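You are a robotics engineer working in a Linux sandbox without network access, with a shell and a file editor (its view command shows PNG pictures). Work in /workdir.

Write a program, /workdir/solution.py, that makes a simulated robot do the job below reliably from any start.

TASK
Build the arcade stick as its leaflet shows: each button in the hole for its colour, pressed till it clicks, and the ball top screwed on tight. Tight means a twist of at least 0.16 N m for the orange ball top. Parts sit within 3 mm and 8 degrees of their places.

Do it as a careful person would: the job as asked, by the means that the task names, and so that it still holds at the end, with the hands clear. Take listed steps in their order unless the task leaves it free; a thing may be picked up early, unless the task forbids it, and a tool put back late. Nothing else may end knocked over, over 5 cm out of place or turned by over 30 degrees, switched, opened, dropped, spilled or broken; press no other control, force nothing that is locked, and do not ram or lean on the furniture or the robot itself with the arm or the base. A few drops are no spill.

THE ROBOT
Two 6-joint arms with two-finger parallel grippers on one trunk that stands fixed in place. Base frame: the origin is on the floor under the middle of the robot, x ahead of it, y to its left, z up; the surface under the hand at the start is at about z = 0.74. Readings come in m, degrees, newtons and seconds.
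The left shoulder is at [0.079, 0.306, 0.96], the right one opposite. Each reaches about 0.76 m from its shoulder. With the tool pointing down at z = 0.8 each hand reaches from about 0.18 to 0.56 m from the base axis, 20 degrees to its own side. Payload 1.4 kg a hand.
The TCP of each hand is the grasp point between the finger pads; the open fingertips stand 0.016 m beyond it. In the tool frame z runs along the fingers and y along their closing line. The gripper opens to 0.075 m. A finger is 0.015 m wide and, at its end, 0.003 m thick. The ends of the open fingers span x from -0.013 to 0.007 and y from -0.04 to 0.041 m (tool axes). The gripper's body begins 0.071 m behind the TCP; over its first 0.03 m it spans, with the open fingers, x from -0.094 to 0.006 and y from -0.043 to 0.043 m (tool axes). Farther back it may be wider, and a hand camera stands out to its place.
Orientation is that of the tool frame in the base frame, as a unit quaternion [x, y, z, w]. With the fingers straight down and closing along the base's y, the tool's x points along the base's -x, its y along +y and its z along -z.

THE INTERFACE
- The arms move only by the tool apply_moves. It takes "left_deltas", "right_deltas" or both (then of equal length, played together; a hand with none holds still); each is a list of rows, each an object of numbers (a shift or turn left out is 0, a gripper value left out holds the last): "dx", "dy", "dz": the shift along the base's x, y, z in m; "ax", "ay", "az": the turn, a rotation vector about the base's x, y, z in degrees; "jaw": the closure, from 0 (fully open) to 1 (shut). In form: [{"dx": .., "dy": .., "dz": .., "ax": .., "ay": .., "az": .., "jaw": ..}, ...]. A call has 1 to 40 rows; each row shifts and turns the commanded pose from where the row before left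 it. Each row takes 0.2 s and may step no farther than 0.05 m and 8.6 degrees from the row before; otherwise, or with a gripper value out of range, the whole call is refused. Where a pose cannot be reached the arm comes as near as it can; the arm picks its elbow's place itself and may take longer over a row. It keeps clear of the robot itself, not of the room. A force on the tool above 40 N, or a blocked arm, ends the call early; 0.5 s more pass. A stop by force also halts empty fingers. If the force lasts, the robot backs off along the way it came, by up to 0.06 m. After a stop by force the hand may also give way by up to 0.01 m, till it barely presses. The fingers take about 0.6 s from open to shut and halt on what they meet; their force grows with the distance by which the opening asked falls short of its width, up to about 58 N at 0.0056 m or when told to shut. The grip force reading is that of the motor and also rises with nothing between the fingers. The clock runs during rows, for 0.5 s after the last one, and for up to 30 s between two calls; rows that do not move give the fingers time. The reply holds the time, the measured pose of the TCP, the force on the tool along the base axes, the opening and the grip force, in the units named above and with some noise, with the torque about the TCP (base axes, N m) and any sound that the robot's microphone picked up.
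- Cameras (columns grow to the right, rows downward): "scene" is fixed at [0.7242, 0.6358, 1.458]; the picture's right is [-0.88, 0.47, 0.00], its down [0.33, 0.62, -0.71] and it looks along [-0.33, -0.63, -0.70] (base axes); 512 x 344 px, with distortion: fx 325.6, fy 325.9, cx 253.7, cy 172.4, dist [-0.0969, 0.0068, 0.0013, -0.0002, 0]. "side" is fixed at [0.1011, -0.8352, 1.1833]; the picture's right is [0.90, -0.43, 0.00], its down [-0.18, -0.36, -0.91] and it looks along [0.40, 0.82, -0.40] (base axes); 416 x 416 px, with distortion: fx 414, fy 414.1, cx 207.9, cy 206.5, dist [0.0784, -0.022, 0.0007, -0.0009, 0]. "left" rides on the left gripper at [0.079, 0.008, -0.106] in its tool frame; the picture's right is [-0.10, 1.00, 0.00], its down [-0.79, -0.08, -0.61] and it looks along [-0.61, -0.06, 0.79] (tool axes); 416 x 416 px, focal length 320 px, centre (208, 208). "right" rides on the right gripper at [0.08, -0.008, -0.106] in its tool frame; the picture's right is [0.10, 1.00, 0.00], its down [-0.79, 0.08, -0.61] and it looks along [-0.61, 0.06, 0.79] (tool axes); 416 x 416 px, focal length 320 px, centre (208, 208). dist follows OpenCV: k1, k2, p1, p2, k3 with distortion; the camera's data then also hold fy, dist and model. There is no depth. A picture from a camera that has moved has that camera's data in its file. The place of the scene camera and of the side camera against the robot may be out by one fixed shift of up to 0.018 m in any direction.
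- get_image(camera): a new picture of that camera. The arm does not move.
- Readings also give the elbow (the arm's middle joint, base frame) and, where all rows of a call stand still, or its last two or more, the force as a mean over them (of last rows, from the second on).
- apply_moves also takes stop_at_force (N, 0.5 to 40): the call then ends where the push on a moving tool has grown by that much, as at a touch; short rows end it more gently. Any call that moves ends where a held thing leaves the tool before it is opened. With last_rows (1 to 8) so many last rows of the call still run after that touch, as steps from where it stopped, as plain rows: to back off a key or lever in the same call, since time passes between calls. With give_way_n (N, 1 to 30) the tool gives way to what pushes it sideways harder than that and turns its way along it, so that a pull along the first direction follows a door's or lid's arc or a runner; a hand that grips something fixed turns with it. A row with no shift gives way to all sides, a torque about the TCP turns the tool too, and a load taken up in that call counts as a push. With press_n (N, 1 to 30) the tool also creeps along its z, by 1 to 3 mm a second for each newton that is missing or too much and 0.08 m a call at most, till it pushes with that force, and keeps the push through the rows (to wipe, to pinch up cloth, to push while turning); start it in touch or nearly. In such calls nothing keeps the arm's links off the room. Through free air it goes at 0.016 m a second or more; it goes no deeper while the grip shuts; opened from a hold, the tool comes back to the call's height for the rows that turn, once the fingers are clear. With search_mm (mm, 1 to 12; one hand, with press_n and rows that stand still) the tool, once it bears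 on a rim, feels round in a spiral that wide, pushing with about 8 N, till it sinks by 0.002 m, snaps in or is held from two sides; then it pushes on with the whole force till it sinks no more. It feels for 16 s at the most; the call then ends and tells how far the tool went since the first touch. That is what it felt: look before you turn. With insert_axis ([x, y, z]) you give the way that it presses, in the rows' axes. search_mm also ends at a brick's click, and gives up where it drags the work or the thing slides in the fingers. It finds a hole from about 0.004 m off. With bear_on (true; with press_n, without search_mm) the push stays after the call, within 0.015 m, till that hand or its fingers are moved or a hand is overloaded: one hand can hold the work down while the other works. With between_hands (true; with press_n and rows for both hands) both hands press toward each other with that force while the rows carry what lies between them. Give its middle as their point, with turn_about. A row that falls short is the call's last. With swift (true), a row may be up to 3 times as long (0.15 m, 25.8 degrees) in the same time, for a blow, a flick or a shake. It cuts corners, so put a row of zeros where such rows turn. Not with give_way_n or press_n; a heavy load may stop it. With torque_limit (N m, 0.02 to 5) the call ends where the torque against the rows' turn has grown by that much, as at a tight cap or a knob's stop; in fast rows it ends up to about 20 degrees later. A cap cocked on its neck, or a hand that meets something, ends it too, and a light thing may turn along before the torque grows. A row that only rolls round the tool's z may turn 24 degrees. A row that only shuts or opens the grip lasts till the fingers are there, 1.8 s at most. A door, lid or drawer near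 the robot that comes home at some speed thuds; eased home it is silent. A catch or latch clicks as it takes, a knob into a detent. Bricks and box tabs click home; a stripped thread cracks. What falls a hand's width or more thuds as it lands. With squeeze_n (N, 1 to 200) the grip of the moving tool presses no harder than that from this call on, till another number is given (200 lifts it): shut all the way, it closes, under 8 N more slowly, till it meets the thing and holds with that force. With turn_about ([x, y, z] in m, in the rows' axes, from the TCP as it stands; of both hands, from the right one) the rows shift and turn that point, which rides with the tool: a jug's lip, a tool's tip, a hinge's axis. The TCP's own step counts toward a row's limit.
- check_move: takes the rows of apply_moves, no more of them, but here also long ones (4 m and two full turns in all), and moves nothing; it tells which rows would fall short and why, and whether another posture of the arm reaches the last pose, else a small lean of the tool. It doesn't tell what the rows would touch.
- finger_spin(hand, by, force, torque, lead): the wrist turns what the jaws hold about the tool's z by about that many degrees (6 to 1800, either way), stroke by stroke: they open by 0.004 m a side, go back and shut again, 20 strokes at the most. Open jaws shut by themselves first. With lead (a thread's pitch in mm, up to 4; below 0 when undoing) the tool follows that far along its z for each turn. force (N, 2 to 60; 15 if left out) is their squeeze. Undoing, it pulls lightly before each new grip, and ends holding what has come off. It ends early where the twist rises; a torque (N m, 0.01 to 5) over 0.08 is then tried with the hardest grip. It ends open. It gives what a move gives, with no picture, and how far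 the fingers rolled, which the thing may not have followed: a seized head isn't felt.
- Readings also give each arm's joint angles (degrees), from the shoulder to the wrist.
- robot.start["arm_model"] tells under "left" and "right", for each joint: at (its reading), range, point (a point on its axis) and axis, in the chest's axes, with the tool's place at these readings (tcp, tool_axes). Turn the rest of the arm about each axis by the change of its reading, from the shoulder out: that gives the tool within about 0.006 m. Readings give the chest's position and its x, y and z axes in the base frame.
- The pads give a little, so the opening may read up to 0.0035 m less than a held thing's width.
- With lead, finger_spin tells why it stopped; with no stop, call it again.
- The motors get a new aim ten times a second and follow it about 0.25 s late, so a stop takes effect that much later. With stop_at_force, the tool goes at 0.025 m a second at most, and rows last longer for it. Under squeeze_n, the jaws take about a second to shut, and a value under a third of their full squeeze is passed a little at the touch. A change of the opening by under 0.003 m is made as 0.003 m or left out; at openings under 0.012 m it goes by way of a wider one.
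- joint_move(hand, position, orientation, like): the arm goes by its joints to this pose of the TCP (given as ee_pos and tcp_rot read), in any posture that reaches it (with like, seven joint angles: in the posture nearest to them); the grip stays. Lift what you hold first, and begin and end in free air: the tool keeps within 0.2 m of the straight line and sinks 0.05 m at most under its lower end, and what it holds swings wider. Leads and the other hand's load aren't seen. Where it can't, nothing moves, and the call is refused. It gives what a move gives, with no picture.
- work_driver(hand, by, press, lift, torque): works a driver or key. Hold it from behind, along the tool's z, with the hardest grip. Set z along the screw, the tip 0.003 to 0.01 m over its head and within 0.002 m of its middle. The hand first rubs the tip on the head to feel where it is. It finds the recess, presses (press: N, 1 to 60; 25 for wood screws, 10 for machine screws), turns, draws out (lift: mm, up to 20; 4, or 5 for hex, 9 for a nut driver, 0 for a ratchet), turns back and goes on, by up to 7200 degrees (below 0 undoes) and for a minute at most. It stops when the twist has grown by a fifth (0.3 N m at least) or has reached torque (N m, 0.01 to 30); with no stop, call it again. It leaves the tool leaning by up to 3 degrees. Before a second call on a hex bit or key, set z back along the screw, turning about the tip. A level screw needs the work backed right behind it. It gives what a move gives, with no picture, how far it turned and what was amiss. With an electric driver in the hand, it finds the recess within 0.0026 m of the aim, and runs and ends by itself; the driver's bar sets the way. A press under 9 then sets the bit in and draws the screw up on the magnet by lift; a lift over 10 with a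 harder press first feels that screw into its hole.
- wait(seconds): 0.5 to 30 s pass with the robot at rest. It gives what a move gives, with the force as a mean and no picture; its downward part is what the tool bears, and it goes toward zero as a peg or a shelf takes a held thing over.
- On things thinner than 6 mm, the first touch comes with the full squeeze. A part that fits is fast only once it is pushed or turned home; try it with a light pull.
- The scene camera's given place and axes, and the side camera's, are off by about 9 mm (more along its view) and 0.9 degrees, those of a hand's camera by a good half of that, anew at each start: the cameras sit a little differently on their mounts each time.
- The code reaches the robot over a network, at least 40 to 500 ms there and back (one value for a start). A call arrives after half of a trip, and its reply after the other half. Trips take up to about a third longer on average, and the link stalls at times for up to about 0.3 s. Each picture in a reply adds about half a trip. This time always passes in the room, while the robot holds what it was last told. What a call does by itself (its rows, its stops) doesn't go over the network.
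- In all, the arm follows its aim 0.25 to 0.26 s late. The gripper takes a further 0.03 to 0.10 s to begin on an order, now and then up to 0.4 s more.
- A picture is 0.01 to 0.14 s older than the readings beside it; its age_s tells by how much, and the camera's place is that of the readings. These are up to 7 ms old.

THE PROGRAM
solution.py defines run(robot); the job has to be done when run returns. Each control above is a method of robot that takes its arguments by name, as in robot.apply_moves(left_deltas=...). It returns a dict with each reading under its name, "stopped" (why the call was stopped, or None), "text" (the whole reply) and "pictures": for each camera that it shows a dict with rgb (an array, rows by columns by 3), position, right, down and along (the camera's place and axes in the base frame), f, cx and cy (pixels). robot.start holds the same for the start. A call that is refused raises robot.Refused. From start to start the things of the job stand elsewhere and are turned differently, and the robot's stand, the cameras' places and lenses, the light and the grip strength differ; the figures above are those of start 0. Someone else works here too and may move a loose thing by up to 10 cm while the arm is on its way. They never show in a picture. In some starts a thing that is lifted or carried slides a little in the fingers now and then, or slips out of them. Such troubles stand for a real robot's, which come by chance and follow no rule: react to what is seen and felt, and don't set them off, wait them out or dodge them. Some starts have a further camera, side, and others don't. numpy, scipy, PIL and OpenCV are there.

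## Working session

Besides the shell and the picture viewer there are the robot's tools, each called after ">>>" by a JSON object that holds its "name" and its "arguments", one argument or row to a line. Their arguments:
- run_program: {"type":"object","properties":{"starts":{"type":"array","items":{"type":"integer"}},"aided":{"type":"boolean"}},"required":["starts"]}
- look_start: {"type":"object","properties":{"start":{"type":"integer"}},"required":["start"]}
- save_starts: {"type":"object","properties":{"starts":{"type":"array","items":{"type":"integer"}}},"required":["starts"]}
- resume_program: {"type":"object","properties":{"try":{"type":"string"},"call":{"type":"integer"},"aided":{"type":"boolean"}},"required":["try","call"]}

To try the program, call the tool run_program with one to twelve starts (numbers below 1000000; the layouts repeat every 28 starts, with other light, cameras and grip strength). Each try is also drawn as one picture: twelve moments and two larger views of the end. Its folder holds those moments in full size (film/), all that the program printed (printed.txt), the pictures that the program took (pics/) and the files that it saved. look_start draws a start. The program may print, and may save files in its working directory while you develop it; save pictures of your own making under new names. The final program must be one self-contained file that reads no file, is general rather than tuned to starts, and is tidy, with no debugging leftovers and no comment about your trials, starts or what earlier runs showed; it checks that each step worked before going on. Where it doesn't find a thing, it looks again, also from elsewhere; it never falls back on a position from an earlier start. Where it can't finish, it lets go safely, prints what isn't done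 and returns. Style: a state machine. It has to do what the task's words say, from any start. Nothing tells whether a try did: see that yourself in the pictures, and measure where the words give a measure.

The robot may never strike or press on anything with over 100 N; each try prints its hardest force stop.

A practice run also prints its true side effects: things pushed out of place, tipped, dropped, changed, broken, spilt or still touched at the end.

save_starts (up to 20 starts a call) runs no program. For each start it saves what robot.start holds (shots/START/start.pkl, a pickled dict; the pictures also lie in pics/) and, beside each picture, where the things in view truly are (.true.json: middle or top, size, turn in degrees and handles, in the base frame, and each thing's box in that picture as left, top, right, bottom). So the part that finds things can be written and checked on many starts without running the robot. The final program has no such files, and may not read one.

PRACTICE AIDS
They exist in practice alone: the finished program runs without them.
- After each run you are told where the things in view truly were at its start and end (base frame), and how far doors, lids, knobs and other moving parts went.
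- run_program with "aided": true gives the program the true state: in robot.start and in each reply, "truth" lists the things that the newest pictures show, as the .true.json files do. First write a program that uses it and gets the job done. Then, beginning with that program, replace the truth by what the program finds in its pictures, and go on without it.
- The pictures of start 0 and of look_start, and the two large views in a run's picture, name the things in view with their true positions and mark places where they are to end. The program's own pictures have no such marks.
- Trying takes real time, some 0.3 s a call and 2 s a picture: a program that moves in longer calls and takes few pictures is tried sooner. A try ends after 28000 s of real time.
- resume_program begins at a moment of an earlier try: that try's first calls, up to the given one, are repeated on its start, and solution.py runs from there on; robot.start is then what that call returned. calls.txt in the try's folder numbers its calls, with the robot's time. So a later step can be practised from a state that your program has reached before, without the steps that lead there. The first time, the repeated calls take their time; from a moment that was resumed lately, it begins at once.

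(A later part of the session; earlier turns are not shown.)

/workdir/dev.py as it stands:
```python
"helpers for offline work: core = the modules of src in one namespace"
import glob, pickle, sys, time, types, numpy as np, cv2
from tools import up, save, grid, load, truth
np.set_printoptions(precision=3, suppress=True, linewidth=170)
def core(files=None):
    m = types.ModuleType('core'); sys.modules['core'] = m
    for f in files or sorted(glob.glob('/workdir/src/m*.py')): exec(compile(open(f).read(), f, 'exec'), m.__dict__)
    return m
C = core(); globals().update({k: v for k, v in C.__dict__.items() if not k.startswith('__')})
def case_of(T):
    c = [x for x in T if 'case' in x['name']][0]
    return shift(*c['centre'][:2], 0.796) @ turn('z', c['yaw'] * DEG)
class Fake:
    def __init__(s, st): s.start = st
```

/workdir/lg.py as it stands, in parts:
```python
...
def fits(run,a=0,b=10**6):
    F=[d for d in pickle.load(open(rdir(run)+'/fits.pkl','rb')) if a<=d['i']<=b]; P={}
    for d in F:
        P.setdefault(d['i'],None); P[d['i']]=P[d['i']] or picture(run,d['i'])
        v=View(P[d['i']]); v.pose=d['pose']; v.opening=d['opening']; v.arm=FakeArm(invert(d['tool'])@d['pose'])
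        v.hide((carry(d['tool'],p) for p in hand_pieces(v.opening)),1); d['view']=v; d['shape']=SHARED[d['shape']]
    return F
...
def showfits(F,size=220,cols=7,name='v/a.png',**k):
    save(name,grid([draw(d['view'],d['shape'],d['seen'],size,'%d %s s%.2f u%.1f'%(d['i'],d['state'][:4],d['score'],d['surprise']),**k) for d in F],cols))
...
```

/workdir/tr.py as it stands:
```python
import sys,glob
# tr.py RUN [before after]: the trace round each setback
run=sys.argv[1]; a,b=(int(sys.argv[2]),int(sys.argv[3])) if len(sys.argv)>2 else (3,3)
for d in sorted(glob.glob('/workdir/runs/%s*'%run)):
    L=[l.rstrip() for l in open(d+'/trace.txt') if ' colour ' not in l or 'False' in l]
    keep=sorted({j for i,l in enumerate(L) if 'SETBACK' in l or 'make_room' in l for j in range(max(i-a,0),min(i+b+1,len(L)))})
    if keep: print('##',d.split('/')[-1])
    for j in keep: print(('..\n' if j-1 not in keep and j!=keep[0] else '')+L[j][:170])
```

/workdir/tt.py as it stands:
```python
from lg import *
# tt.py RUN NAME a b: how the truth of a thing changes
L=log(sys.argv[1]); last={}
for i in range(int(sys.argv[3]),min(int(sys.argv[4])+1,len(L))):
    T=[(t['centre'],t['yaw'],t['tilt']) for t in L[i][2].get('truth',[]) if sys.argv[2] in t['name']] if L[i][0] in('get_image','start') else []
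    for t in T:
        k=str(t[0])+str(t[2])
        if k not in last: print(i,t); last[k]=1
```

>>> {"name": "run_program", "arguments": {
  "starts": [9,21,12,18,20,22,23,26,32,33,41,43],
  "aided": true
}}

```text
start 9: the program ran to its end; ended at 1482 s after 573 calls; force stops 0; side effects: none; picture: runs/034_start9/film.png
truly, at the start (base frame, m): grey arcade stick case middle [0.515, -0.08, 0.789], turned -90.0 degrees; black shaft cover middle [0.493, 0.109, 0.755], turned 47.0 degrees; white dust washer middle [0.638, 0.173, 0.755], turned -104.0 degrees; wooden palm rest middle [0.57, 0.356, 0.748], turned 170.0 degrees; red arcade button middle [0.303, -0.357, 0.756], turned -168.0 degrees; yellow arcade button middle [0.363, 0.137, 0.756], turned 125.0 degrees; green arcade button middle [0.772, -0.265, 0.756], turned -127.0 degrees; blue arcade button middle [0.687, -0.208, 0.756], turned 122.0 degrees; green arcade button middle [0.462, 0.164, 0.756], turned 80.0 degrees; blue arcade button middle [0.369, -0.09, 0.756], turned -107.0 degrees; red arcade button middle [0.538, -0.268, 0.756], turned -83.0 degrees; yellow arcade button middle [0.367, 0.01, 0.756], turned -99.0 degrees; small white arcade button middle [0.565, -0.355, 0.756], turned 153.0 degrees; small purple arcade button middle [0.313, -0.117, 0.756], turned 176.0 degrees; orange ball top middle [0.667, -0.013, 0.756], turned -91.0 degrees; lever parts board middle [0.611, 0.18, 0.747], turned -104.0 degrees
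truly, at the end (base frame, m): grey arcade stick case middle [0.492, -0.072, 0.789], turned -81.0 degrees; black shaft cover middle [0.491, 0.025, 0.811], turned 178.0 degrees; white dust washer middle [0.491, 0.025, 0.797], turned -123.0 degrees; wooden palm rest middle [0.418, -0.083, 0.804], turned 99.0 degrees; red arcade button middle [0.496, -0.149, 0.791], turned 172.0 degrees; yellow arcade button middle [0.494, -0.191, 0.791], turned 111.0 degrees; green arcade button middle [0.471, -0.07, 0.791], turned -93.0 degrees; blue arcade button middle [0.536, -0.184, 0.791], turned 128.0 degrees; green arcade button middle [0.537, -0.143, 0.791], turned 86.0 degrees; blue arcade button middle [0.489, -0.109, 0.791], turned -146.0 degrees; red arcade button middle [0.513, -0.064, 0.791], turned 142.0 degrees; yellow arcade button middle [0.531, -0.102, 0.791], turned -43.0 degrees; small white arcade button middle [0.548, 0.064, 0.791], turned -158.0 degrees; small purple arcade button middle [0.558, -0.001, 0.791], turned 176.0 degrees; orange ball top middle [0.492, 0.024, 0.845], turned -180.0 degrees; black pickup middle [0.48, -0.54, 0.757], turned -90.0 degrees
Setback: the green button is not to be seen.
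The arcade stick is built.
calls 571 clock 1481 real 553 setbacks {6: 1} off: []; worst of the rest 1.4 [[179.0], [-179.0], [-180.0]]

start 21: the program ran to its end; ended at 1321 s after 561 calls; force stops 0; side effects: none; picture: runs/034_start21/film.png
truly, at the start (base frame, m): grey arcade stick case middle [0.365, 0.374, 0.789], turned -41.0 degrees; black shaft cover middle [0.314, 0.648, 0.755], turned -115.0 degrees; white dust washer middle [0.213, 0.618, 0.755], turned -21.0 degrees; wooden palm rest middle [0.168, 0.795, 0.748], turned 38.0 degrees; red arcade button middle [0.535, 0.258, 0.756], turned -37.0 degrees; yellow arcade button middle [0.158, 0.465, 0.756], turned -17.0 degrees; green arcade button middle [0.234, 0.234, 0.756], turned -64.0 degrees; blue arcade button middle [0.432, 0.117, 0.756], turned -94.0 degrees; green arcade button middle [-0.02, 0.569, 0.756], turned -46.0 degrees; blue arcade button middle [0.479, 0.474, 0.756], turned -63.0 degrees; red arcade button middle [0.599, 0.296, 0.756], turned -5.0 degrees; yellow arcade button middle [0.181, 0.309, 0.756], turned 46.0 degrees; small white arcade button middle [0.519, 0.077, 0.756], turned -131.0 degrees; small purple arcade button middle [0.419, 0.56, 0.756], turned 179.0 degrees; orange ball top middle [0.292, 0.552, 0.757], turned 124.0 degrees; lever parts board middle [0.203, 0.592, 0.747], turned -21.0 degrees
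truly, at the end (base frame, m): grey arcade stick case middle [0.365, 0.374, 0.789], turned -41.0 degrees; black shaft cover middle [0.302, 0.447, 0.811], turned -137.0 degrees; white dust washer middle [0.302, 0.447, 0.797], turned 6.0 degrees; wooden palm rest middle [0.315, 0.318, 0.804], turned -41.0 degrees; red arcade button middle [0.375, 0.394, 0.791], turned -75.0 degrees; yellow arcade button middle [0.443, 0.285, 0.791], turned 138.0 degrees; green arcade button middle [0.445, 0.349, 0.791], turned -9.0 degrees; blue arcade button middle [0.386, 0.344, 0.791], turned -57.0 degrees; green arcade button middle [0.348, 0.362, 0.791], turned -138.0 degrees; blue arcade button middle [0.471, 0.316, 0.791], turned -91.0 degrees; red arcade button middle [0.417, 0.318, 0.791], turned -1.0 degrees; yellow arcade button middle [0.414, 0.376, 0.791], turned 9.0 degrees; small white arcade button middle [0.321, 0.514, 0.791], turned -169.0 degrees; small purple arcade button middle [0.37, 0.472, 0.791], turned 174.0 degrees; orange ball top middle [0.303, 0.448, 0.845], turned -147.0 degrees; lever parts board middle [0.203, 0.592, 0.747], turned -21.0 degrees
The arcade stick is built.
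calls 559 clock 1320 real 526 setbacks {} off: []; worst of the rest 1.5 [[-148.0], [-147.0], [-147.0]]

start 12: the program ran to its end; ended at 1250 s after 523 calls; force stops 0; side effects: none; picture: runs/034_start12/film.png
truly, at the start (base frame, m): grey arcade stick case middle [0.38, 0.005, 0.789], turned -89.0 degrees; black shaft cover middle [0.511, 0.149, 0.755], turned 116.0 degrees; white dust washer middle [0.544, 0.244, 0.755], turned -96.0 degrees; wooden palm rest middle [0.459, 0.375, 0.748], turned 0.0 degrees; red arcade button middle [0.638, 0.029, 0.756], turned 99.0 degrees; yellow arcade button middle [0.302, 0.218, 0.756], turned -150.0 degrees; green arcade button middle [0.516, -0.292, 0.756], turned 139.0 degrees; blue arcade button middle [0.352, -0.215, 0.756], turned -92.0 degrees; green arcade button middle [0.302, 0.284, 0.756], turned 102.0 degrees; blue arcade button middle [0.428, -0.24, 0.756], turned -106.0 degrees; red arcade button middle [0.534, -0.057, 0.756], turned 48.0 degrees; yellow arcade button middle [0.566, 0.099, 0.756], turned -30.0 degrees; small white arcade button middle [0.647, -0.087, 0.756], turned 28.0 degrees; small purple arcade button middle [0.496, 0.469, 0.756], turned 129.0 degrees; orange ball top middle [0.64, 0.088, 0.756], turned 19.0 degrees; lever parts board middle [0.516, 0.247, 0.747], turned -96.0 degrees
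truly, at the end (base frame, m): grey arcade stick case middle [0.38, 0.005, 0.789], turned -89.0 degrees; black shaft cover middle [0.393, 0.101, 0.811], turned 101.0 degrees; white dust washer middle [0.393, 0.101, 0.797], turned -48.0 degrees; wooden palm rest middle [0.305, 0.005, 0.804], turned -89.0 degrees; red arcade button middle [0.373, -0.072, 0.791], turned 59.0 degrees; yellow arcade button middle [0.365, -0.113, 0.791], turned -90.0 degrees; green arcade button middle [0.415, -0.071, 0.791], turned -174.0 degrees; blue arcade button middle [0.407, -0.113, 0.791], turned -74.0 degrees; green arcade button middle [0.359, 0.01, 0.791], turned 63.0 degrees; blue arcade button middle [0.372, -0.031, 0.791], turned -148.0 degrees; red arcade button middle [0.401, 0.01, 0.791], turned 60.0 degrees; yellow arcade button middle [0.414, -0.03, 0.791], turned -51.0 degrees; small white arcade button middle [0.455, 0.131, 0.791], turned 53.0 degrees; small purple arcade button middle [0.456, 0.066, 0.791], turned 75.0 degrees; orange ball top middle [0.393, 0.1, 0.845], turned 8.0 degrees; silver pickup middle [0.43, -0.515, 0.757], turned -90.0 degrees
The arcade stick is built.
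calls 521 clock 1249 real 484 setbacks {} off: []; worst of the rest 1.7 [[8.0], [8.0], [8.0]]

start 18: the program ran to its end; ended at 1178 s after 530 calls; force stops 0; side effects: none; picture: runs/034_start18/film.png
truly, at the start (base frame, m): grey arcade stick case middle [0.368, 0.06, 0.789], turned 169.0 degrees; black shaft cover middle [0.664, 0.171, 0.755], turned -9.0 degrees; white dust washer middle [0.659, 0.339, 0.755], turned -92.0 degrees; wooden palm rest middle [0.43, 0.453, 0.748], turned -177.0 degrees; red arcade button middle [0.649, -0.193, 0.756], turned 28.0 degrees; yellow arcade button middle [0.195, 0.244, 0.756], turned 122.0 degrees; green arcade button middle [0.647, -0.113, 0.756], turned -53.0 degrees; blue arcade button middle [0.444, -0.221, 0.756], turned -118.0 degrees; green arcade button middle [0.483, 0.359, 0.756], turned 4.0 degrees; blue arcade button middle [0.52, 0.237, 0.756], turned -47.0 degrees; red arcade button middle [0.62, -0.041, 0.756], turned -165.0 degrees; yellow arcade button middle [0.592, 0.208, 0.756], turned 170.0 degrees; small white arcade button middle [0.342, -0.283, 0.756], turned 48.0 degrees; small purple arcade button middle [0.512, 0.529, 0.756], turned -23.0 degrees; orange ball top middle [0.353, 0.279, 0.756], turned 46.0 degrees; lever parts board middle [0.631, 0.34, 0.747], turned -92.0 degrees
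truly, at the end (base frame, m): grey arcade stick case middle [0.368, 0.06, 0.789], turned 169.0 degrees; black shaft cover middle [0.458, 0.027, 0.811], turned -115.0 degrees; white dust washer middle [0.458, 0.027, 0.797], turned -125.0 degrees; wooden palm rest middle [0.382, 0.133, 0.804], turned 169.0 degrees; red arcade button middle [0.294, 0.082, 0.791], turned 62.0 degrees; yellow arcade button middle [0.327, 0.033, 0.791], turned 136.0 degrees; green arcade button middle [0.377, 0.079, 0.791], turned -22.0 degrees; blue arcade button middle [0.334, 0.074, 0.791], turned -82.0 degrees; green arcade button middle [0.286, 0.041, 0.791], turned -55.0 degrees; blue arcade button middle [0.248, 0.057, 0.791], turned -94.0 degrees; red arcade button middle [0.369, 0.037, 0.791], turned -143.0 degrees; yellow arcade button middle [0.255, 0.098, 0.791], turned 126.0 degrees; small white arcade button middle [0.477, -0.039, 0.791], turned 179.0 degrees; small purple arcade button middle [0.413, -0.027, 0.791], turned -93.0 degrees; orange ball top middle [0.459, 0.027, 0.845], turned -88.0 degrees; silver pickup middle [0.43, -0.465, 0.757], turned -90.0 degrees
The arcade stick is built.
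calls 528 clock 1178 real 489 setbacks {} off: []; worst of the rest 1.2 [[-88.0], [-88.0], [-88.0]]

start 20: the program ran to its end; ended at 1534 s after 633 calls; force stops 0; side effects: none; picture: runs/034_start20/film.png
truly, at the start (base frame, m): grey arcade stick case middle [0.416, -0.094, 0.789], turned -178.0 degrees; black shaft cover middle [0.384, 0.264, 0.755], turned -179.0 degrees; white dust washer middle [0.583, 0.175, 0.755], turned -90.0 degrees; wooden palm rest middle [0.511, 0.36, 0.748], turned 124.0 degrees; red arcade button middle [0.258, -0.283, 0.756], turned -167.0 degrees; yellow arcade button middle [0.37, 0.198, 0.756], turned -132.0 degrees; green arcade button middle [0.507, -0.298, 0.756], turned -37.0 degrees; blue arcade button middle [0.381, -0.245, 0.756], turned -85.0 degrees; green arcade button middle [0.549, 0.069, 0.756], turned -120.0 degrees; blue arcade button middle [0.625, -0.273, 0.756], turned -131.0 degrees; red arcade button middle [0.381, -0.352, 0.756], turned -7.0 degrees; yellow arcade button middle [0.255, 0.247, 0.756], turned -89.0 degrees; small white arcade button middle [0.497, -0.375, 0.756], turned -89.0 degrees; small purple arcade button middle [0.614, -0.062, 0.756], turned 85.0 degrees; orange ball top middle [0.393, 0.079, 0.756], turned 175.0 degrees; black pickup middle [0.43, -0.54, 0.757], turned -90.0 degrees
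truly, at the end (base frame, m): grey arcade stick case middle [0.416, -0.094, 0.789], turned -178.0 degrees; black shaft cover middle [0.512, -0.106, 0.811], turned -24.0 degrees; white dust washer middle [0.511, -0.105, 0.797], turned -62.0 degrees; wooden palm rest middle [0.414, -0.021, 0.804], turned -178.0 degrees; red arcade button middle [0.422, -0.116, 0.791], turned -177.0 degrees; yellow arcade button middle [0.382, -0.129, 0.791], turned -157.0 degrees; green arcade button middle [0.341, -0.131, 0.791], turned -11.0 degrees; blue arcade button middle [0.299, -0.124, 0.791], turned -62.0 degrees; green arcade button middle [0.421, -0.074, 0.791], turned -139.0 degrees; blue arcade button middle [0.38, -0.087, 0.791], turned -87.0 degrees; red arcade button middle [0.339, -0.089, 0.791], turned 49.0 degrees; yellow arcade button middle [0.298, -0.082, 0.791], turned -90.0 degrees; small white arcade button middle [0.544, -0.167, 0.791], turned -66.0 degrees; small purple arcade button middle [0.479, -0.169, 0.791], turned 95.0 degrees; orange ball top middle [0.512, -0.106, 0.845], turned 148.0 degrees; black pickup middle [0.43, -0.54, 0.757], turned -90.0 degrees
Setback: the white button does not go in.
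Setback: the white button does not go in.
The arcade stick is built.
calls 631 clock 1533 real 588 setbacks {0: 2} off: []; worst of the rest 1.2 [[148.0], [148.0], [148.0]]

start 22: the program ran to its end; ended at 1465 s after 602 calls; force stops 0; side effects: none; picture: runs/034_start22/film.png
truly, at the start (base frame, m): grey arcade stick case middle [0.431, -0.095, 0.789], turned 168.0 degrees; black shaft cover middle [0.536, 0.124, 0.755], turned 136.0 degrees; white dust washer middle [0.658, 0.168, 0.755], turned -90.0 degrees; wooden palm rest middle [0.54, 0.282, 0.748], turned -5.0 degrees; red arcade button middle [0.599, -0.319, 0.756], turned 115.0 degrees; yellow arcade button middle [0.411, 0.2, 0.756], turned 0.0 degrees; green arcade button middle [0.571, -0.42, 0.756], turned 141.0 degrees; blue arcade button middle [0.471, -0.401, 0.756], turned 105.0 degrees; green arcade button middle [0.401, 0.074, 0.756], turned -11.0 degrees; blue arcade button middle [0.44, -0.332, 0.756], turned -156.0 degrees; red arcade button middle [0.664, -0.153, 0.756], turned -119.0 degrees; yellow arcade button middle [0.562, 0.37, 0.756], turned -74.0 degrees; small white arcade button middle [0.53, -0.29, 0.756], turned 110.0 degrees; small purple arcade button middle [0.383, 0.274, 0.756], turned 46.0 degrees; orange ball top middle [0.669, -0.018, 0.756], turned -2.0 degrees; black pickup middle [0.48, -0.54, 0.757], turned -90.0 degrees
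truly, at the end (base frame, m): grey arcade stick case middle [0.431, -0.095, 0.789], turned 168.0 degrees; black shaft cover middle [0.521, -0.129, 0.811], turned 92.0 degrees; white dust washer middle [0.521, -0.129, 0.797], turned -132.0 degrees; wooden palm rest middle [0.446, -0.022, 0.804], turned -12.0 degrees; red arcade button middle [0.357, -0.071, 0.791], turned 151.0 degrees; yellow arcade button middle [0.389, -0.121, 0.791], turned -33.0 degrees; green arcade button middle [0.44, -0.076, 0.791], turned 83.0 degrees; blue arcade button middle [0.398, -0.08, 0.791], turned 152.0 degrees; green arcade button middle [0.349, -0.112, 0.791], turned -119.0 degrees; blue arcade button middle [0.31, -0.096, 0.791], turned -129.0 degrees; red arcade button middle [0.432, -0.117, 0.791], turned -138.0 degrees; yellow arcade button middle [0.319, -0.055, 0.791], turned 111.0 degrees; small white arcade button middle [0.538, -0.196, 0.791], turned 62.0 degrees; small purple arcade button middle [0.474, -0.183, 0.791], turned -71.0 degrees; orange ball top middle [0.521, -0.129, 0.845], turned 54.0 degrees; black pickup middle [0.48, -0.54, 0.757], turned -90.0 degrees
The arcade stick is built.
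calls 600 clock 1464 real 549 setbacks {} off: []; worst of the rest 1.0 [[54.0], [54.0], [54.0]]

start 23: the program ran to its end; ended at 1259 s after 554 calls; force stops 0; side effects: none; picture: runs/034_start23/film.png
truly, at the start (base frame, m): grey arcade stick case middle [0.437, -0.033, 0.789], turned -4.0 degrees; black shaft cover middle [0.659, -0.061, 0.755], turned 84.0 degrees; white dust washer middle [0.621, 0.175, 0.755], turned -88.0 degrees; wooden palm rest middle [0.402, 0.367, 0.748], turned 67.0 degrees; red arcade button middle [0.234, -0.259, 0.756], turned -32.0 degrees; yellow arcade button middle [0.223, 0.044, 0.756], turned -123.0 degrees; green arcade button middle [0.436, -0.268, 0.756], turned 103.0 degrees; blue arcade button middle [0.679, -0.293, 0.756], turned -145.0 degrees; green arcade button middle [0.474, 0.182, 0.756], turned -81.0 degrees; blue arcade button middle [0.491, -0.184, 0.756], turned -64.0 degrees; red arcade button middle [0.561, -0.355, 0.756], turned -63.0 degrees; yellow arcade button middle [0.344, 0.15, 0.756], turned 93.0 degrees; small white arcade button middle [0.638, -0.108, 0.756], turned 127.0 degrees; small purple arcade button middle [0.436, 0.12, 0.756], turned -12.0 degrees; orange ball top middle [0.61, 0.315, 0.756], turned -29.0 degrees; black pickup middle [0.48, -0.54, 0.757], turned -90.0 degrees
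truly, at the end (base frame, m): grey arcade stick case middle [0.437, -0.033, 0.789], turned -4.0 degrees; black shaft cover middle [0.342, -0.011, 0.811], turned 80.0 degrees; white dust washer middle [0.343, -0.012, 0.797], turned -139.0 degrees; wooden palm rest middle [0.432, -0.107, 0.804], turned -4.0 degrees; red arcade button middle [0.433, -0.011, 0.791], turned 12.0 degrees; yellow arcade button middle [0.553, -0.057, 0.791], turned -42.0 degrees; green arcade button middle [0.43, -0.053, 0.791], turned 142.0 degrees; blue arcade button middle [0.472, -0.044, 0.791], turned -114.0 degrees; green arcade button middle [0.516, -0.004, 0.791], turned -100.0 degrees; blue arcade button middle [0.556, -0.015, 0.791], turned -50.0 degrees; red arcade button middle [0.513, -0.046, 0.791], turned -15.0 degrees; yellow arcade button middle [0.475, -0.002, 0.791], turned -177.0 degrees; small purple arcade button middle [0.382, 0.048, 0.791], turned -26.0 degrees; orange ball top middle [0.343, -0.012, 0.845], turned -82.0 degrees; black pickup middle [0.48, -0.54, 0.757], turned -90.0 degrees; silver pickup middle [0.48, -0.615, 0.757], turned -90.0 degrees
Setback: the dust washer is not where it was seen.
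The arcade stick is built.
calls 552 clock 1259 real 530 setbacks {11: 1} off: []; worst of the rest 1.5 [[-82.0], [-82.0], [-81.0]]

start 26: the program ran to its end; ended at 1270 s after 567 calls; force stops 0; side effects: none; picture: runs/034_start26/film.png
truly, at the start (base frame, m): grey arcade stick case middle [0.465, -0.13, 0.789], turned -90.0 degrees; black shaft cover middle [0.321, -0.03, 0.755], turned 96.0 degrees; white dust washer middle [0.545, 0.15, 0.755], turned -92.0 degrees; wooden palm rest middle [0.526, 0.337, 0.748], turned -148.0 degrees; red arcade button middle [0.273, -0.182, 0.756], turned -26.0 degrees; yellow arcade button middle [0.678, 0.154, 0.756], turned -58.0 degrees; green arcade button middle [0.496, -0.341, 0.756], turned 151.0 degrees; blue arcade button middle [0.207, -0.208, 0.756], turned 172.0 degrees; green arcade button middle [0.269, 0.15, 0.756], turned 151.0 degrees; blue arcade button middle [0.635, -0.257, 0.756], turned -101.0 degrees; red arcade button middle [0.575, -0.478, 0.756], turned 97.0 degrees; yellow arcade button middle [0.423, 0.194, 0.756], turned 13.0 degrees; small white arcade button middle [0.437, -0.39, 0.756], turned -99.0 degrees; small purple arcade button middle [0.4, 0.076, 0.756], turned -172.0 degrees; orange ball top middle [0.602, 0.017, 0.756], turned 174.0 degrees; lever parts board middle [0.517, 0.151, 0.747], turned -92.0 degrees
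truly, at the end (base frame, m): grey arcade stick case middle [0.465, -0.13, 0.789], turned -90.0 degrees; black shaft cover middle [0.48, -0.035, 0.811], turned 60.0 degrees; white dust washer middle [0.481, -0.035, 0.797], turned -142.0 degrees; wooden palm rest middle [0.391, -0.131, 0.804], turned 90.0 degrees; red arcade button middle [0.487, -0.125, 0.791], turned 35.0 degrees; yellow arcade button middle [0.499, -0.166, 0.791], turned -91.0 degrees; green arcade button middle [0.499, -0.207, 0.791], turned -139.0 degrees; blue arcade button middle [0.457, -0.166, 0.791], turned -83.0 degrees; green arcade button middle [0.445, -0.125, 0.791], turned -158.0 degrees; blue arcade button middle [0.491, -0.248, 0.791], turned -76.0 degrees; red arcade button middle [0.457, -0.207, 0.791], turned 157.0 degrees; yellow arcade button middle [0.449, -0.248, 0.791], turned -24.0 degrees; small white arcade button middle [0.542, -0.005, 0.791], turned -54.0 degrees; small purple arcade button middle [0.542, -0.07, 0.791], turned 163.0 degrees; orange ball top middle [0.48, -0.035, 0.845], turned -151.0 degrees; black pickup middle [0.43, -0.59, 0.757], turned -90.0 degrees
Setback: the shaft cover is not where it was seen.
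Setback: the fingers have missed the palm rest.
The arcade stick is built.
calls 565 clock 1270 real 504 setbacks {10: 1, 13: 1} off: []; worst of the rest 1.1 [[-151.0], [-150.0], [-151.0]]

start 32: the program ran to its end; ended at 1444 s after 554 calls; force stops 0; side effects: none; picture: runs/034_start32/film.png
truly, at the start (base frame, m): grey arcade stick case middle [0.368, -0.118, 0.789], turned 33.0 degrees; black shaft cover middle [0.446, 0.185, 0.755], turned -31.0 degrees; white dust washer middle [0.583, 0.175, 0.755], turned -90.0 degrees; wooden palm rest middle [0.316, 0.346, 0.748], turned 3.0 degrees; red arcade button middle [0.624, -0.3, 0.756], turned 53.0 degrees; yellow arcade button middle [0.649, 0.146, 0.756], turned 172.0 degrees; green arcade button middle [0.521, -0.363, 0.756], turned -68.0 degrees; blue arcade button middle [0.303, -0.376, 0.756], turned 128.0 degrees; green arcade button middle [0.505, 0.318, 0.756], turned -54.0 degrees; blue arcade button middle [0.427, -0.353, 0.756], turned 79.0 degrees; red arcade button middle [0.633, -0.152, 0.756], turned 35.0 degrees; yellow arcade button middle [0.433, 0.121, 0.756], turned -143.0 degrees; small white arcade button middle [0.369, -0.319, 0.756], turned -41.0 degrees; small purple arcade button middle [0.371, 0.085, 0.756], turned 139.0 degrees; orange ball top middle [0.185, 0.117, 0.756], turned 81.0 degrees; black pickup middle [0.43, -0.54, 0.757], turned -90.0 degrees
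truly, at the end (base frame, m): grey arcade stick case middle [0.368, -0.118, 0.789], turned 33.0 degrees; black shaft cover middle [0.279, -0.157, 0.811], turned 41.0 degrees; white dust washer middle [0.279, -0.157, 0.797], turned -161.0 degrees; wooden palm rest middle [0.408, -0.181, 0.804], turned 33.0 degrees; red arcade button middle [0.437, -0.084, 0.791], turned 125.0 degrees; yellow arcade button middle [0.476, -0.068, 0.791], turned 151.0 degrees; green arcade button middle [0.414, -0.048, 0.791], turned -20.0 degrees; blue arcade button middle [0.402, -0.106, 0.791], turned -136.0 degrees; green arcade button middle [0.374, -0.138, 0.791], turned -107.0 degrees; blue arcade button middle [0.453, -0.033, 0.791], turned 73.0 degrees; red arcade button middle [0.352, -0.103, 0.791], turned 58.0 degrees; yellow arcade button middle [0.38, -0.07, 0.791], turned -67.0 degrees; small white arcade button middle [0.221, -0.121, 0.791], turned 16.0 degrees; small purple arcade button middle [0.276, -0.086, 0.791], turned 140.0 degrees; orange ball top middle [0.279, -0.157, 0.845], turned 96.0 degrees; black pickup middle [0.43, -0.54, 0.757], turned -90.0 degrees
The arcade stick is built.
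calls 552 clock 1442 real 557 setbacks {} off: []; worst of the rest 1.3 [[96.0], [96.0], [96.0]]

start 33: the program ran to its end; ended at 1253 s after 550 calls; force stops 0; side effects: none; picture: runs/034_start33/film.png
truly, at the start (base frame, m): grey arcade stick case middle [0.465, -0.13, 0.789], turned -90.0 degrees; black shaft cover middle [0.417, 0.073, 0.755], turned 178.0 degrees; white dust washer middle [0.567, 0.138, 0.755], turned -95.0 degrees; wooden palm rest middle [0.593, 0.346, 0.748], turned -98.0 degrees; red arcade button middle [0.43, -0.358, 0.756], turned 122.0 degrees; yellow arcade button middle [0.633, -0.161, 0.756], turned 18.0 degrees; green arcade button middle [0.632, -0.223, 0.756], turned -170.0 degrees; blue arcade button middle [0.291, -0.268, 0.756], turned -74.0 degrees; green arcade button middle [0.265, -0.09, 0.756], turned -45.0 degrees; blue arcade button middle [0.522, -0.387, 0.756], turned 48.0 degrees; red arcade button middle [0.506, -0.499, 0.756], turned -110.0 degrees; yellow arcade button middle [0.376, 0.13, 0.756], turned 86.0 degrees; small white arcade button middle [0.447, -0.413, 0.756], turned 8.0 degrees; small purple arcade button middle [0.623, 0.012, 0.756], turned -25.0 degrees; orange ball top middle [0.247, 0.048, 0.756], turned 55.0 degrees; black pickup middle [0.43, -0.59, 0.757], turned -90.0 degrees
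truly, at the end (base frame, m): grey arcade stick case middle [0.465, -0.13, 0.789], turned -90.0 degrees; black shaft cover middle [0.479, -0.035, 0.811], turned 167.0 degrees; white dust washer middle [0.479, -0.035, 0.797], turned 24.0 degrees; wooden palm rest middle [0.391, -0.129, 0.804], turned 90.0 degrees; red arcade button middle [0.487, -0.125, 0.791], turned 156.0 degrees; yellow arcade button middle [0.499, -0.166, 0.791], turned 39.0 degrees; green arcade button middle [0.499, -0.207, 0.791], turned -149.0 degrees; blue arcade button middle [0.457, -0.166, 0.791], turned -114.0 degrees; green arcade button middle [0.445, -0.125, 0.791], turned -66.0 degrees; blue arcade button middle [0.491, -0.248, 0.791], turned 87.0 degrees; red arcade button middle [0.457, -0.207, 0.791], turned -86.0 degrees; yellow arcade button middle [0.449, -0.248, 0.791], turned 176.0 degrees; small white arcade button middle [0.542, -0.005, 0.791], turned 55.0 degrees; small purple arcade button middle [0.542, -0.07, 0.791], turned -42.0 degrees; orange ball top middle [0.48, -0.035, 0.845], turned 122.0 degrees; black pickup middle [0.43, -0.59, 0.757], turned -90.0 degrees
Setback: the purple button is not where it was seen.
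The arcade stick is built.
calls 548 clock 1253 real 492 setbacks {1: 1} off: []; worst of the rest 1.2 [[122.0], [123.0], [122.0]]

start 41: the program ran to its end; ended at 1487 s after 588 calls; force stops 0; side effects: none; picture: runs/034_start41/film.png
truly, at the start (base frame, m): grey arcade stick case middle [0.472, -0.093, 0.789], turned 4.0 degrees; black shaft cover middle [0.729, 0.115, 0.755], turned -16.0 degrees; white dust washer middle [0.633, 0.125, 0.755], turned -90.0 degrees; wooden palm rest middle [0.4, 0.278, 0.748], turned -30.0 degrees; red arcade button middle [0.539, -0.372, 0.756], turned 5.0 degrees; yellow arcade button middle [0.313, 0.086, 0.756], turned 127.0 degrees; green arcade button middle [0.313, -0.297, 0.756], turned 116.0 degrees; blue arcade button middle [0.628, -0.362, 0.756], turned 119.0 degrees; green arcade button middle [0.679, -0.193, 0.756], turned -56.0 degrees; blue arcade button middle [0.379, -0.258, 0.756], turned 56.0 degrees; red arcade button middle [0.387, -0.481, 0.756], turned -31.0 degrees; yellow arcade button middle [0.673, 0.003, 0.756], turned 164.0 degrees; small white arcade button middle [0.308, -0.362, 0.756], turned -108.0 degrees; small purple arcade button middle [0.425, 0.058, 0.756], turned 36.0 degrees; orange ball top middle [0.733, 0.195, 0.756], turned 14.0 degrees; black pickup middle [0.48, -0.59, 0.757], turned -90.0 degrees
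truly, at the end (base frame, m): grey arcade stick case middle [0.472, -0.093, 0.789], turned 4.0 degrees; black shaft cover middle [0.376, -0.084, 0.811], turned -55.0 degrees; white dust washer middle [0.376, -0.083, 0.797], turned 14.0 degrees; wooden palm rest middle [0.476, -0.166, 0.804], turned 4.0 degrees; red arcade button middle [0.466, -0.071, 0.791], turned 26.0 degrees; yellow arcade button middle [0.591, -0.101, 0.791], turned 101.0 degrees; green arcade button middle [0.468, -0.113, 0.791], turned 168.0 degrees; blue arcade button middle [0.508, -0.098, 0.791], turned 165.0 degrees; green arcade button middle [0.547, -0.054, 0.791], turned -37.0 degrees; blue arcade button middle [0.588, -0.059, 0.791], turned 74.0 degrees; red arcade button middle [0.549, -0.096, 0.791], turned 139.0 degrees; yellow arcade button middle [0.506, -0.056, 0.791], turned 163.0 degrees; small white arcade button middle [0.342, -0.024, 0.791], turned -48.0 degrees; small purple arcade button middle [0.407, -0.02, 0.791], turned 64.0 degrees; orange ball top middle [0.376, -0.084, 0.845], turned -72.0 degrees; black pickup middle [0.48, -0.59, 0.757], turned -90.0 degrees
The arcade stick is built.
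calls 586 clock 1486 real 565 setbacks {} off: []; worst of the rest 1.7 [[-72.0], [-72.0], [-72.0]]

start 43: the program ran to its end; ended at 1132 s after 528 calls; force stops 0; side effects: none; picture: runs/034_start43/film.png
truly, at the start (base frame, m): grey arcade stick case middle [0.383, 0.25, 0.789], turned 41.0 degrees; black shaft cover middle [0.476, 0.467, 0.755], turned -16.0 degrees; white dust washer middle [0.422, 0.577, 0.755], turned -32.0 degrees; wooden palm rest middle [0.158, 0.725, 0.748], turned -142.0 degrees; red arcade button middle [0.509, 0.05, 0.756], turned -105.0 degrees; yellow arcade button middle [0.227, 0.488, 0.756], turned -9.0 degrees; green arcade button middle [0.611, 0.051, 0.756], turned -148.0 degrees; blue arcade button middle [0.6, 0.169, 0.756], turned -110.0 degrees; green arcade button middle [0.282, 0.371, 0.756], turned -44.0 degrees; blue arcade button middle [0.574, 0.001, 0.756], turned -9.0 degrees; red arcade button middle [0.541, 0.461, 0.756], turned -130.0 degrees; yellow arcade button middle [0.139, 0.509, 0.756], turned 63.0 degrees; small white arcade button middle [0.687, 0.295, 0.756], turned -118.0 degrees; small purple arcade button middle [0.29, 0.608, 0.756], turned 74.0 degrees; orange ball top middle [0.603, 0.343, 0.756], turned 67.0 degrees; lever parts board middle [0.407, 0.553, 0.747], turned -32.0 degrees
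truly, at the end (base frame, m): grey arcade stick case middle [0.383, 0.25, 0.789], turned 41.0 degrees; black shaft cover middle [0.303, 0.198, 0.811], turned -57.0 degrees; white dust washer middle [0.302, 0.197, 0.797], turned -50.0 degrees; wooden palm rest middle [0.432, 0.195, 0.804], turned -139.0 degrees; red arcade button middle [0.365, 0.263, 0.791], turned 174.0 degrees; yellow arcade button middle [0.388, 0.299, 0.791], turned -78.0 degrees; green arcade button middle [0.393, 0.232, 0.791], turned -133.0 degrees; blue arcade button middle [0.455, 0.348, 0.791], turned -90.0 degrees; green arcade button middle [0.419, 0.326, 0.791], turned -56.0 degrees; blue arcade button middle [0.416, 0.268, 0.791], turned -53.0 degrees; red arcade button middle [0.446, 0.295, 0.791], turned 118.0 degrees; yellow arcade button middle [0.482, 0.316, 0.791], turned 18.0 degrees; small white arcade button middle [0.239, 0.225, 0.791], turned 178.0 degrees; small purple arcade button middle [0.287, 0.268, 0.791], turned 14.0 degrees; orange ball top middle [0.302, 0.198, 0.845], turned -79.0 degrees; lever parts board middle [0.407, 0.553, 0.747], turned -32.0 degrees
The arcade stick is built.
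calls 526 clock 1132 real 465 setbacks {} off: []; worst of the rest 2.1 [[-79.0], [-80.0], [-79.0]]
```

```bash
cd /workdir; python3 tr.py 034_start20 3 10 | cut -c1-130; python3 tt.py 034_start20 "small white" 80 230; python3 tr.py 034_start23 3 5| cut -c1-130; python3 tt.py 034_start23 washer 300 430; python3 tt.py 034_start23 board 0 430; python3 tr.py 034_start26 3 4| cut -c1-130;  python3 tt.py 034_start26 rest 480 560; python3 tt.py 034_start26 cover 280 380
```

```text
## 034_start20
97-97 choose 0s  === white button
97-97 plan 3s  right cost 3.8 lean 0 direct
97-110 pick 11s 0.80/0.7 0.80/0.5 0.78/2.2 0.77/1.1
110-135 bring 27s 0.79/1.8 0.79/1.7 0.79/1.6 SETBACK the white button does not go in
135-136 recover 0s
136-162 bring 27s 0.57/1.7 0.59/1.6 0.60/1.9 SETBACK the white button does not go in
162-163 recover 0s
163-169 put_aside 5s 0.55/1.5
169-171 reassess 1s
171-171 choose 0s  === white button
171-171 plan 2s  right cost 3.9 lean 15 direct
177    colour white False [ 0.14 -0.31] 0.37
171-180 pick 3s 0.63/0.8 0.63/1.2 0.50/0.5
180-188 bring 5s 0.51/1.9
188-189 inspect 1s 0.67/1.2 0.68/1.5
189-193 press 2s
80 ([0.497, -0.375, 0.756], -89.0, 0)
113 ([0.544, -0.168, 0.827], -173.0, 1)
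121 ([0.545, -0.164, 0.827], -173.0, 1)
129 ([0.544, -0.164, 0.826], -173.0, 0)
140 ([0.544, -0.167, 0.826], 50.0, 0)
148 ([0.547, -0.165, 0.827], 50.0, 1)
156 ([0.546, -0.165, 0.827], 50.0, 1)
165 ([0.304, 0.072, 0.81], -24.0, 1)
171 ([0.303, 0.07, 0.756], -24.0, 0)
183 ([0.542, -0.166, 0.824], -66.0, 1)
189 ([0.544, -0.167, 0.792], -66.0, 0)
195 ([0.544, -0.167, 0.791], -66.0, 0)
## 034_start23
373-373 choose 0s  === dust washer
373-379 study 6s 0.04/1.6 0.10/2.4 0.04/0.9 0.15/4.2 0.05/2.0 0.18/1.7
379-379 plan 1s  left cost 6.5 lean 10 direct
379-387 pick 3s 0.95/2.0 0.26/5.7 0.93/5.4 0.10/1.1 SETBACK the dust washer is not where it was seen
387-390 recover 1s
390-392 reassess 2s
392-401 search 8s 0.87/1.0 0.87/5.9 0.74/2.1 0.87/2.5 0.25/2.8 0.21/3.7
401-401 choose 0s  === dust washer
401-405 study 3s 0.05/1.0 0.30/3.1 0.05/2.4 0.25/2.0 0.14/2.6 0.20/2.8
305 ([0.621, 0.175, 0.755], -88.0, 0)
387 ([0.616, 0.174, 0.755], -88.0, 0)
417 ([0.343, -0.013, 0.843], -139.0, 0)
423 ([0.343, -0.012, 0.797], -139.0, 0)
11 ([0.593, 0.175, 0.747], -88.0, 0)
383 ([0.593, 0.174, 0.747], -88.0, 0)
## 034_start26
328-332 study 3s 0.26/1.0 0.40/1.0 0.26/2.8 0.10/1.7 0.23/1.9 0.12/3.4
332-332 plan 4s  right cost 1.7 lean 15 direct
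338    colour black False [ 0.1  -0.11] -0.10
332-338 pick 4s 0.59/0.7 0.37/0.2 0.27/1.3 SETBACK the shaft cover is not where it was seen
338-341 recover 1s
341-343 reassess 1s
343-352 search 7s 0.23/0.8 0.27/0.7 0.36/2.8 0.25/1.2 0.31/3.6 0.17/1.8
352-352 choose 0s  === shaft cover
..
503-510 study 4s 0.86/0.6 0.57/1.9
510-510 plan 0s  left cost 11.2 lean 15 direct
512    colour brown False [ 0.3  -0.38] 0.31
510-520 pick 4s 0.33/2.8 0.31/1.6 0.24/0.9 0.25/0.6 SETBACK the fingers have missed the palm rest
520-523 recover 1s
523-526 reassess 2s
526-536 search 8s 0.60/1.2 0.85/4.4 0.74/6.2
536-536 choose 0s  === palm rest
485 ([0.526, 0.337, 0.748], -148.0, 0)
512 ([0.495, 0.287, 0.748], -149.0, 0)
553 ([0.39, -0.129, 0.815], 90.0, 0)
560 ([0.391, -0.131, 0.804], 90.0, 0)
283 ([0.321, -0.03, 0.755], 96.0, 0)
368 ([0.48, -0.035, 0.865], 54.0, 0)
375 ([0.48, -0.035, 0.811], 54.0, 0)
```

```bash
cd /workdir && python3 lg.py calls 034_start20 110 130 | cut -c1-110; python3 lg.py calls 034_start23 380 390 | cut -c1-110;  python3 - <<'E'
from lg import *
F=fits('034_start20',110,141)+fits('034_start23',380,387)+fits('034_start26',333,338)+fits('034_start26',511,520)
showfits([d for d in F],size=270,cols=6,half=90)
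E
```

```text
110 r 6 d [-0.1  0.5 49.9]  p [ 494.3 -372.3  816.1] F [-2.7, 0.8, -0.5] Tz 0.03 w 25.6
111 r 23 d [ 45.1 207.3  28.1]  p [ 542.1 -167.3  848.7] F [-1.8, -0.9, -0.2] Tz 0.05 w 25.6
112 r 6 d [  0.1   1.2 -12.6]  p [ 542.5 -165.7  839.4] F [-0.6, -0.8, 0.1] Tz 0.0 w 25.6
113 get_image
114 r 10 d [  0.1   3.6 -25. ]  p [ 542.6 -162.3  824.3] F [0.4, -0.8, 4.9] Tz -0.02 w 25.6
115 r 40 d [-2.2 -2.2  7.2]  p [ 542.5 -163.5  824.5] F [-0.7, 1.2, 0.7] Tz -0.02 w 25.6
116 r 5 d [  0.1   1.4 -10.1]  p [ 542.1 -162.4  823.7] F [-0.4, -1.0, 5.4] Tz 0.02 w 25.6
117 r 40 d [-1.2 -2.2  7.2]  p [ 542.3 -162.8  824.1] F [-1.1, 0.0, 1.7] Tz 0.04 w 25.6
118 r 4 d [ 0.3  0.7 -9.7]  p [ 542.5 -163.2  824. ] F [0.5, -0.9, 5.6] Tz 0.0 w 25.6
119 r 9 d [ 3.2  1.5 40.3]  p [ 542.  -162.   843.1] F [3.8, 0.7, -0.4] Tz 0.03 w 25.6
120 r 3 d [ 0.6 -0.2 -6.7]  p [ 543.4 -162.8  839. ] F [-1.4, 0.8, -0.6] Tz -0.01 w 25.6
121 get_image
122 r 10 d [ -0.6  -0.3 -24.9]  p [ 543.1 -162.3  823.9] F [1.1, -1.4, 4.7] Tz 0.0 w 25.6
123 r 40 d [-2.9 -2.4  1.7]  p [ 543.4 -163.5  824.5] F [-0.2, -0.2, 2.1] Tz -0.04 w 25.6
124 r 5 d [ -0.6   0.4 -10.4]  p [ 543.1 -163.1  823.8] F [-0.3, -1.5, 6.5] Tz -0.02 w 25.6
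125 r 40 d [-1.  -1.4  6.6]  p [ 543.2 -163.4  824.2] F [1.0, -0.8, 2.9] Tz -0.01 w 25.6
126 r 5 d [ -0.4   0.3 -10.1]  p [ 543.3 -163.5  823.7] F [1.2, 0.1, 6.3] Tz 0.02 w 25.6
127 r 9 d [ 5.1  2.6 43.5]  p [ 542.8 -164.9  843.9] F [3.9, 0.7, -0.6] Tz 0.02 w 25.6
128 r 4 d [ 0.1  1.7 -7.8]  p [ 542.5 -162.5  837.9] F [0.6, 1.3, 0.9] Tz 0.03 w 25.6
129 get_image
130 r 10 d [  0.1   0.  -23.6]  p [ 544.1 -162.1  824.1] F [0.8, -0.6, 4.0] Tz 0.0 w 25.6
380 l 13 d [29.5 19.4  4.3] jaw 0.28 p [619.2 174.7 823.8] F [-0.2, 0.0, -0.5] Tz -0.01 w 54.0
381 get_image
382 l 13 d [  8.5  -0.8 -31.3]  p [627.7 174.2 789.8] F [2.4, 0.0, -0.2] Tz -0.02 w 54.0
383 get_image
384 l 7 d [  2.4  -3.9 -15.4]  p [629.7 171.3 771.3] F [2.6, -0.1, 0.0] Tz 0.01 w 54.0
385 get_image
386 l 2 d [ 2.5 -1.3  2. ]  p [637.3 169.7 787.5] F [-6.6, 0.4, 3.1] Tz -0.02 w 54.0
387 get_image
388 l 1 d [3.5 0.2 8.1]  p [625.3 171.3 770.7] F [-11.1, 0.7, 0.5] Tz -0.02 w 54.0
389 l 1 d [0. 0. 0.] jaw 0.12 p [633.4 171.1 778.6] F [3.3, -0.2, -1.0] Tz 0.03 w 66.0
390 l 2 d [-4.4  2.9  7. ]  p [620.4 173.5 783.1] F [-7.1, 1.0, -0.1] Tz 0.0 w 66.0
```

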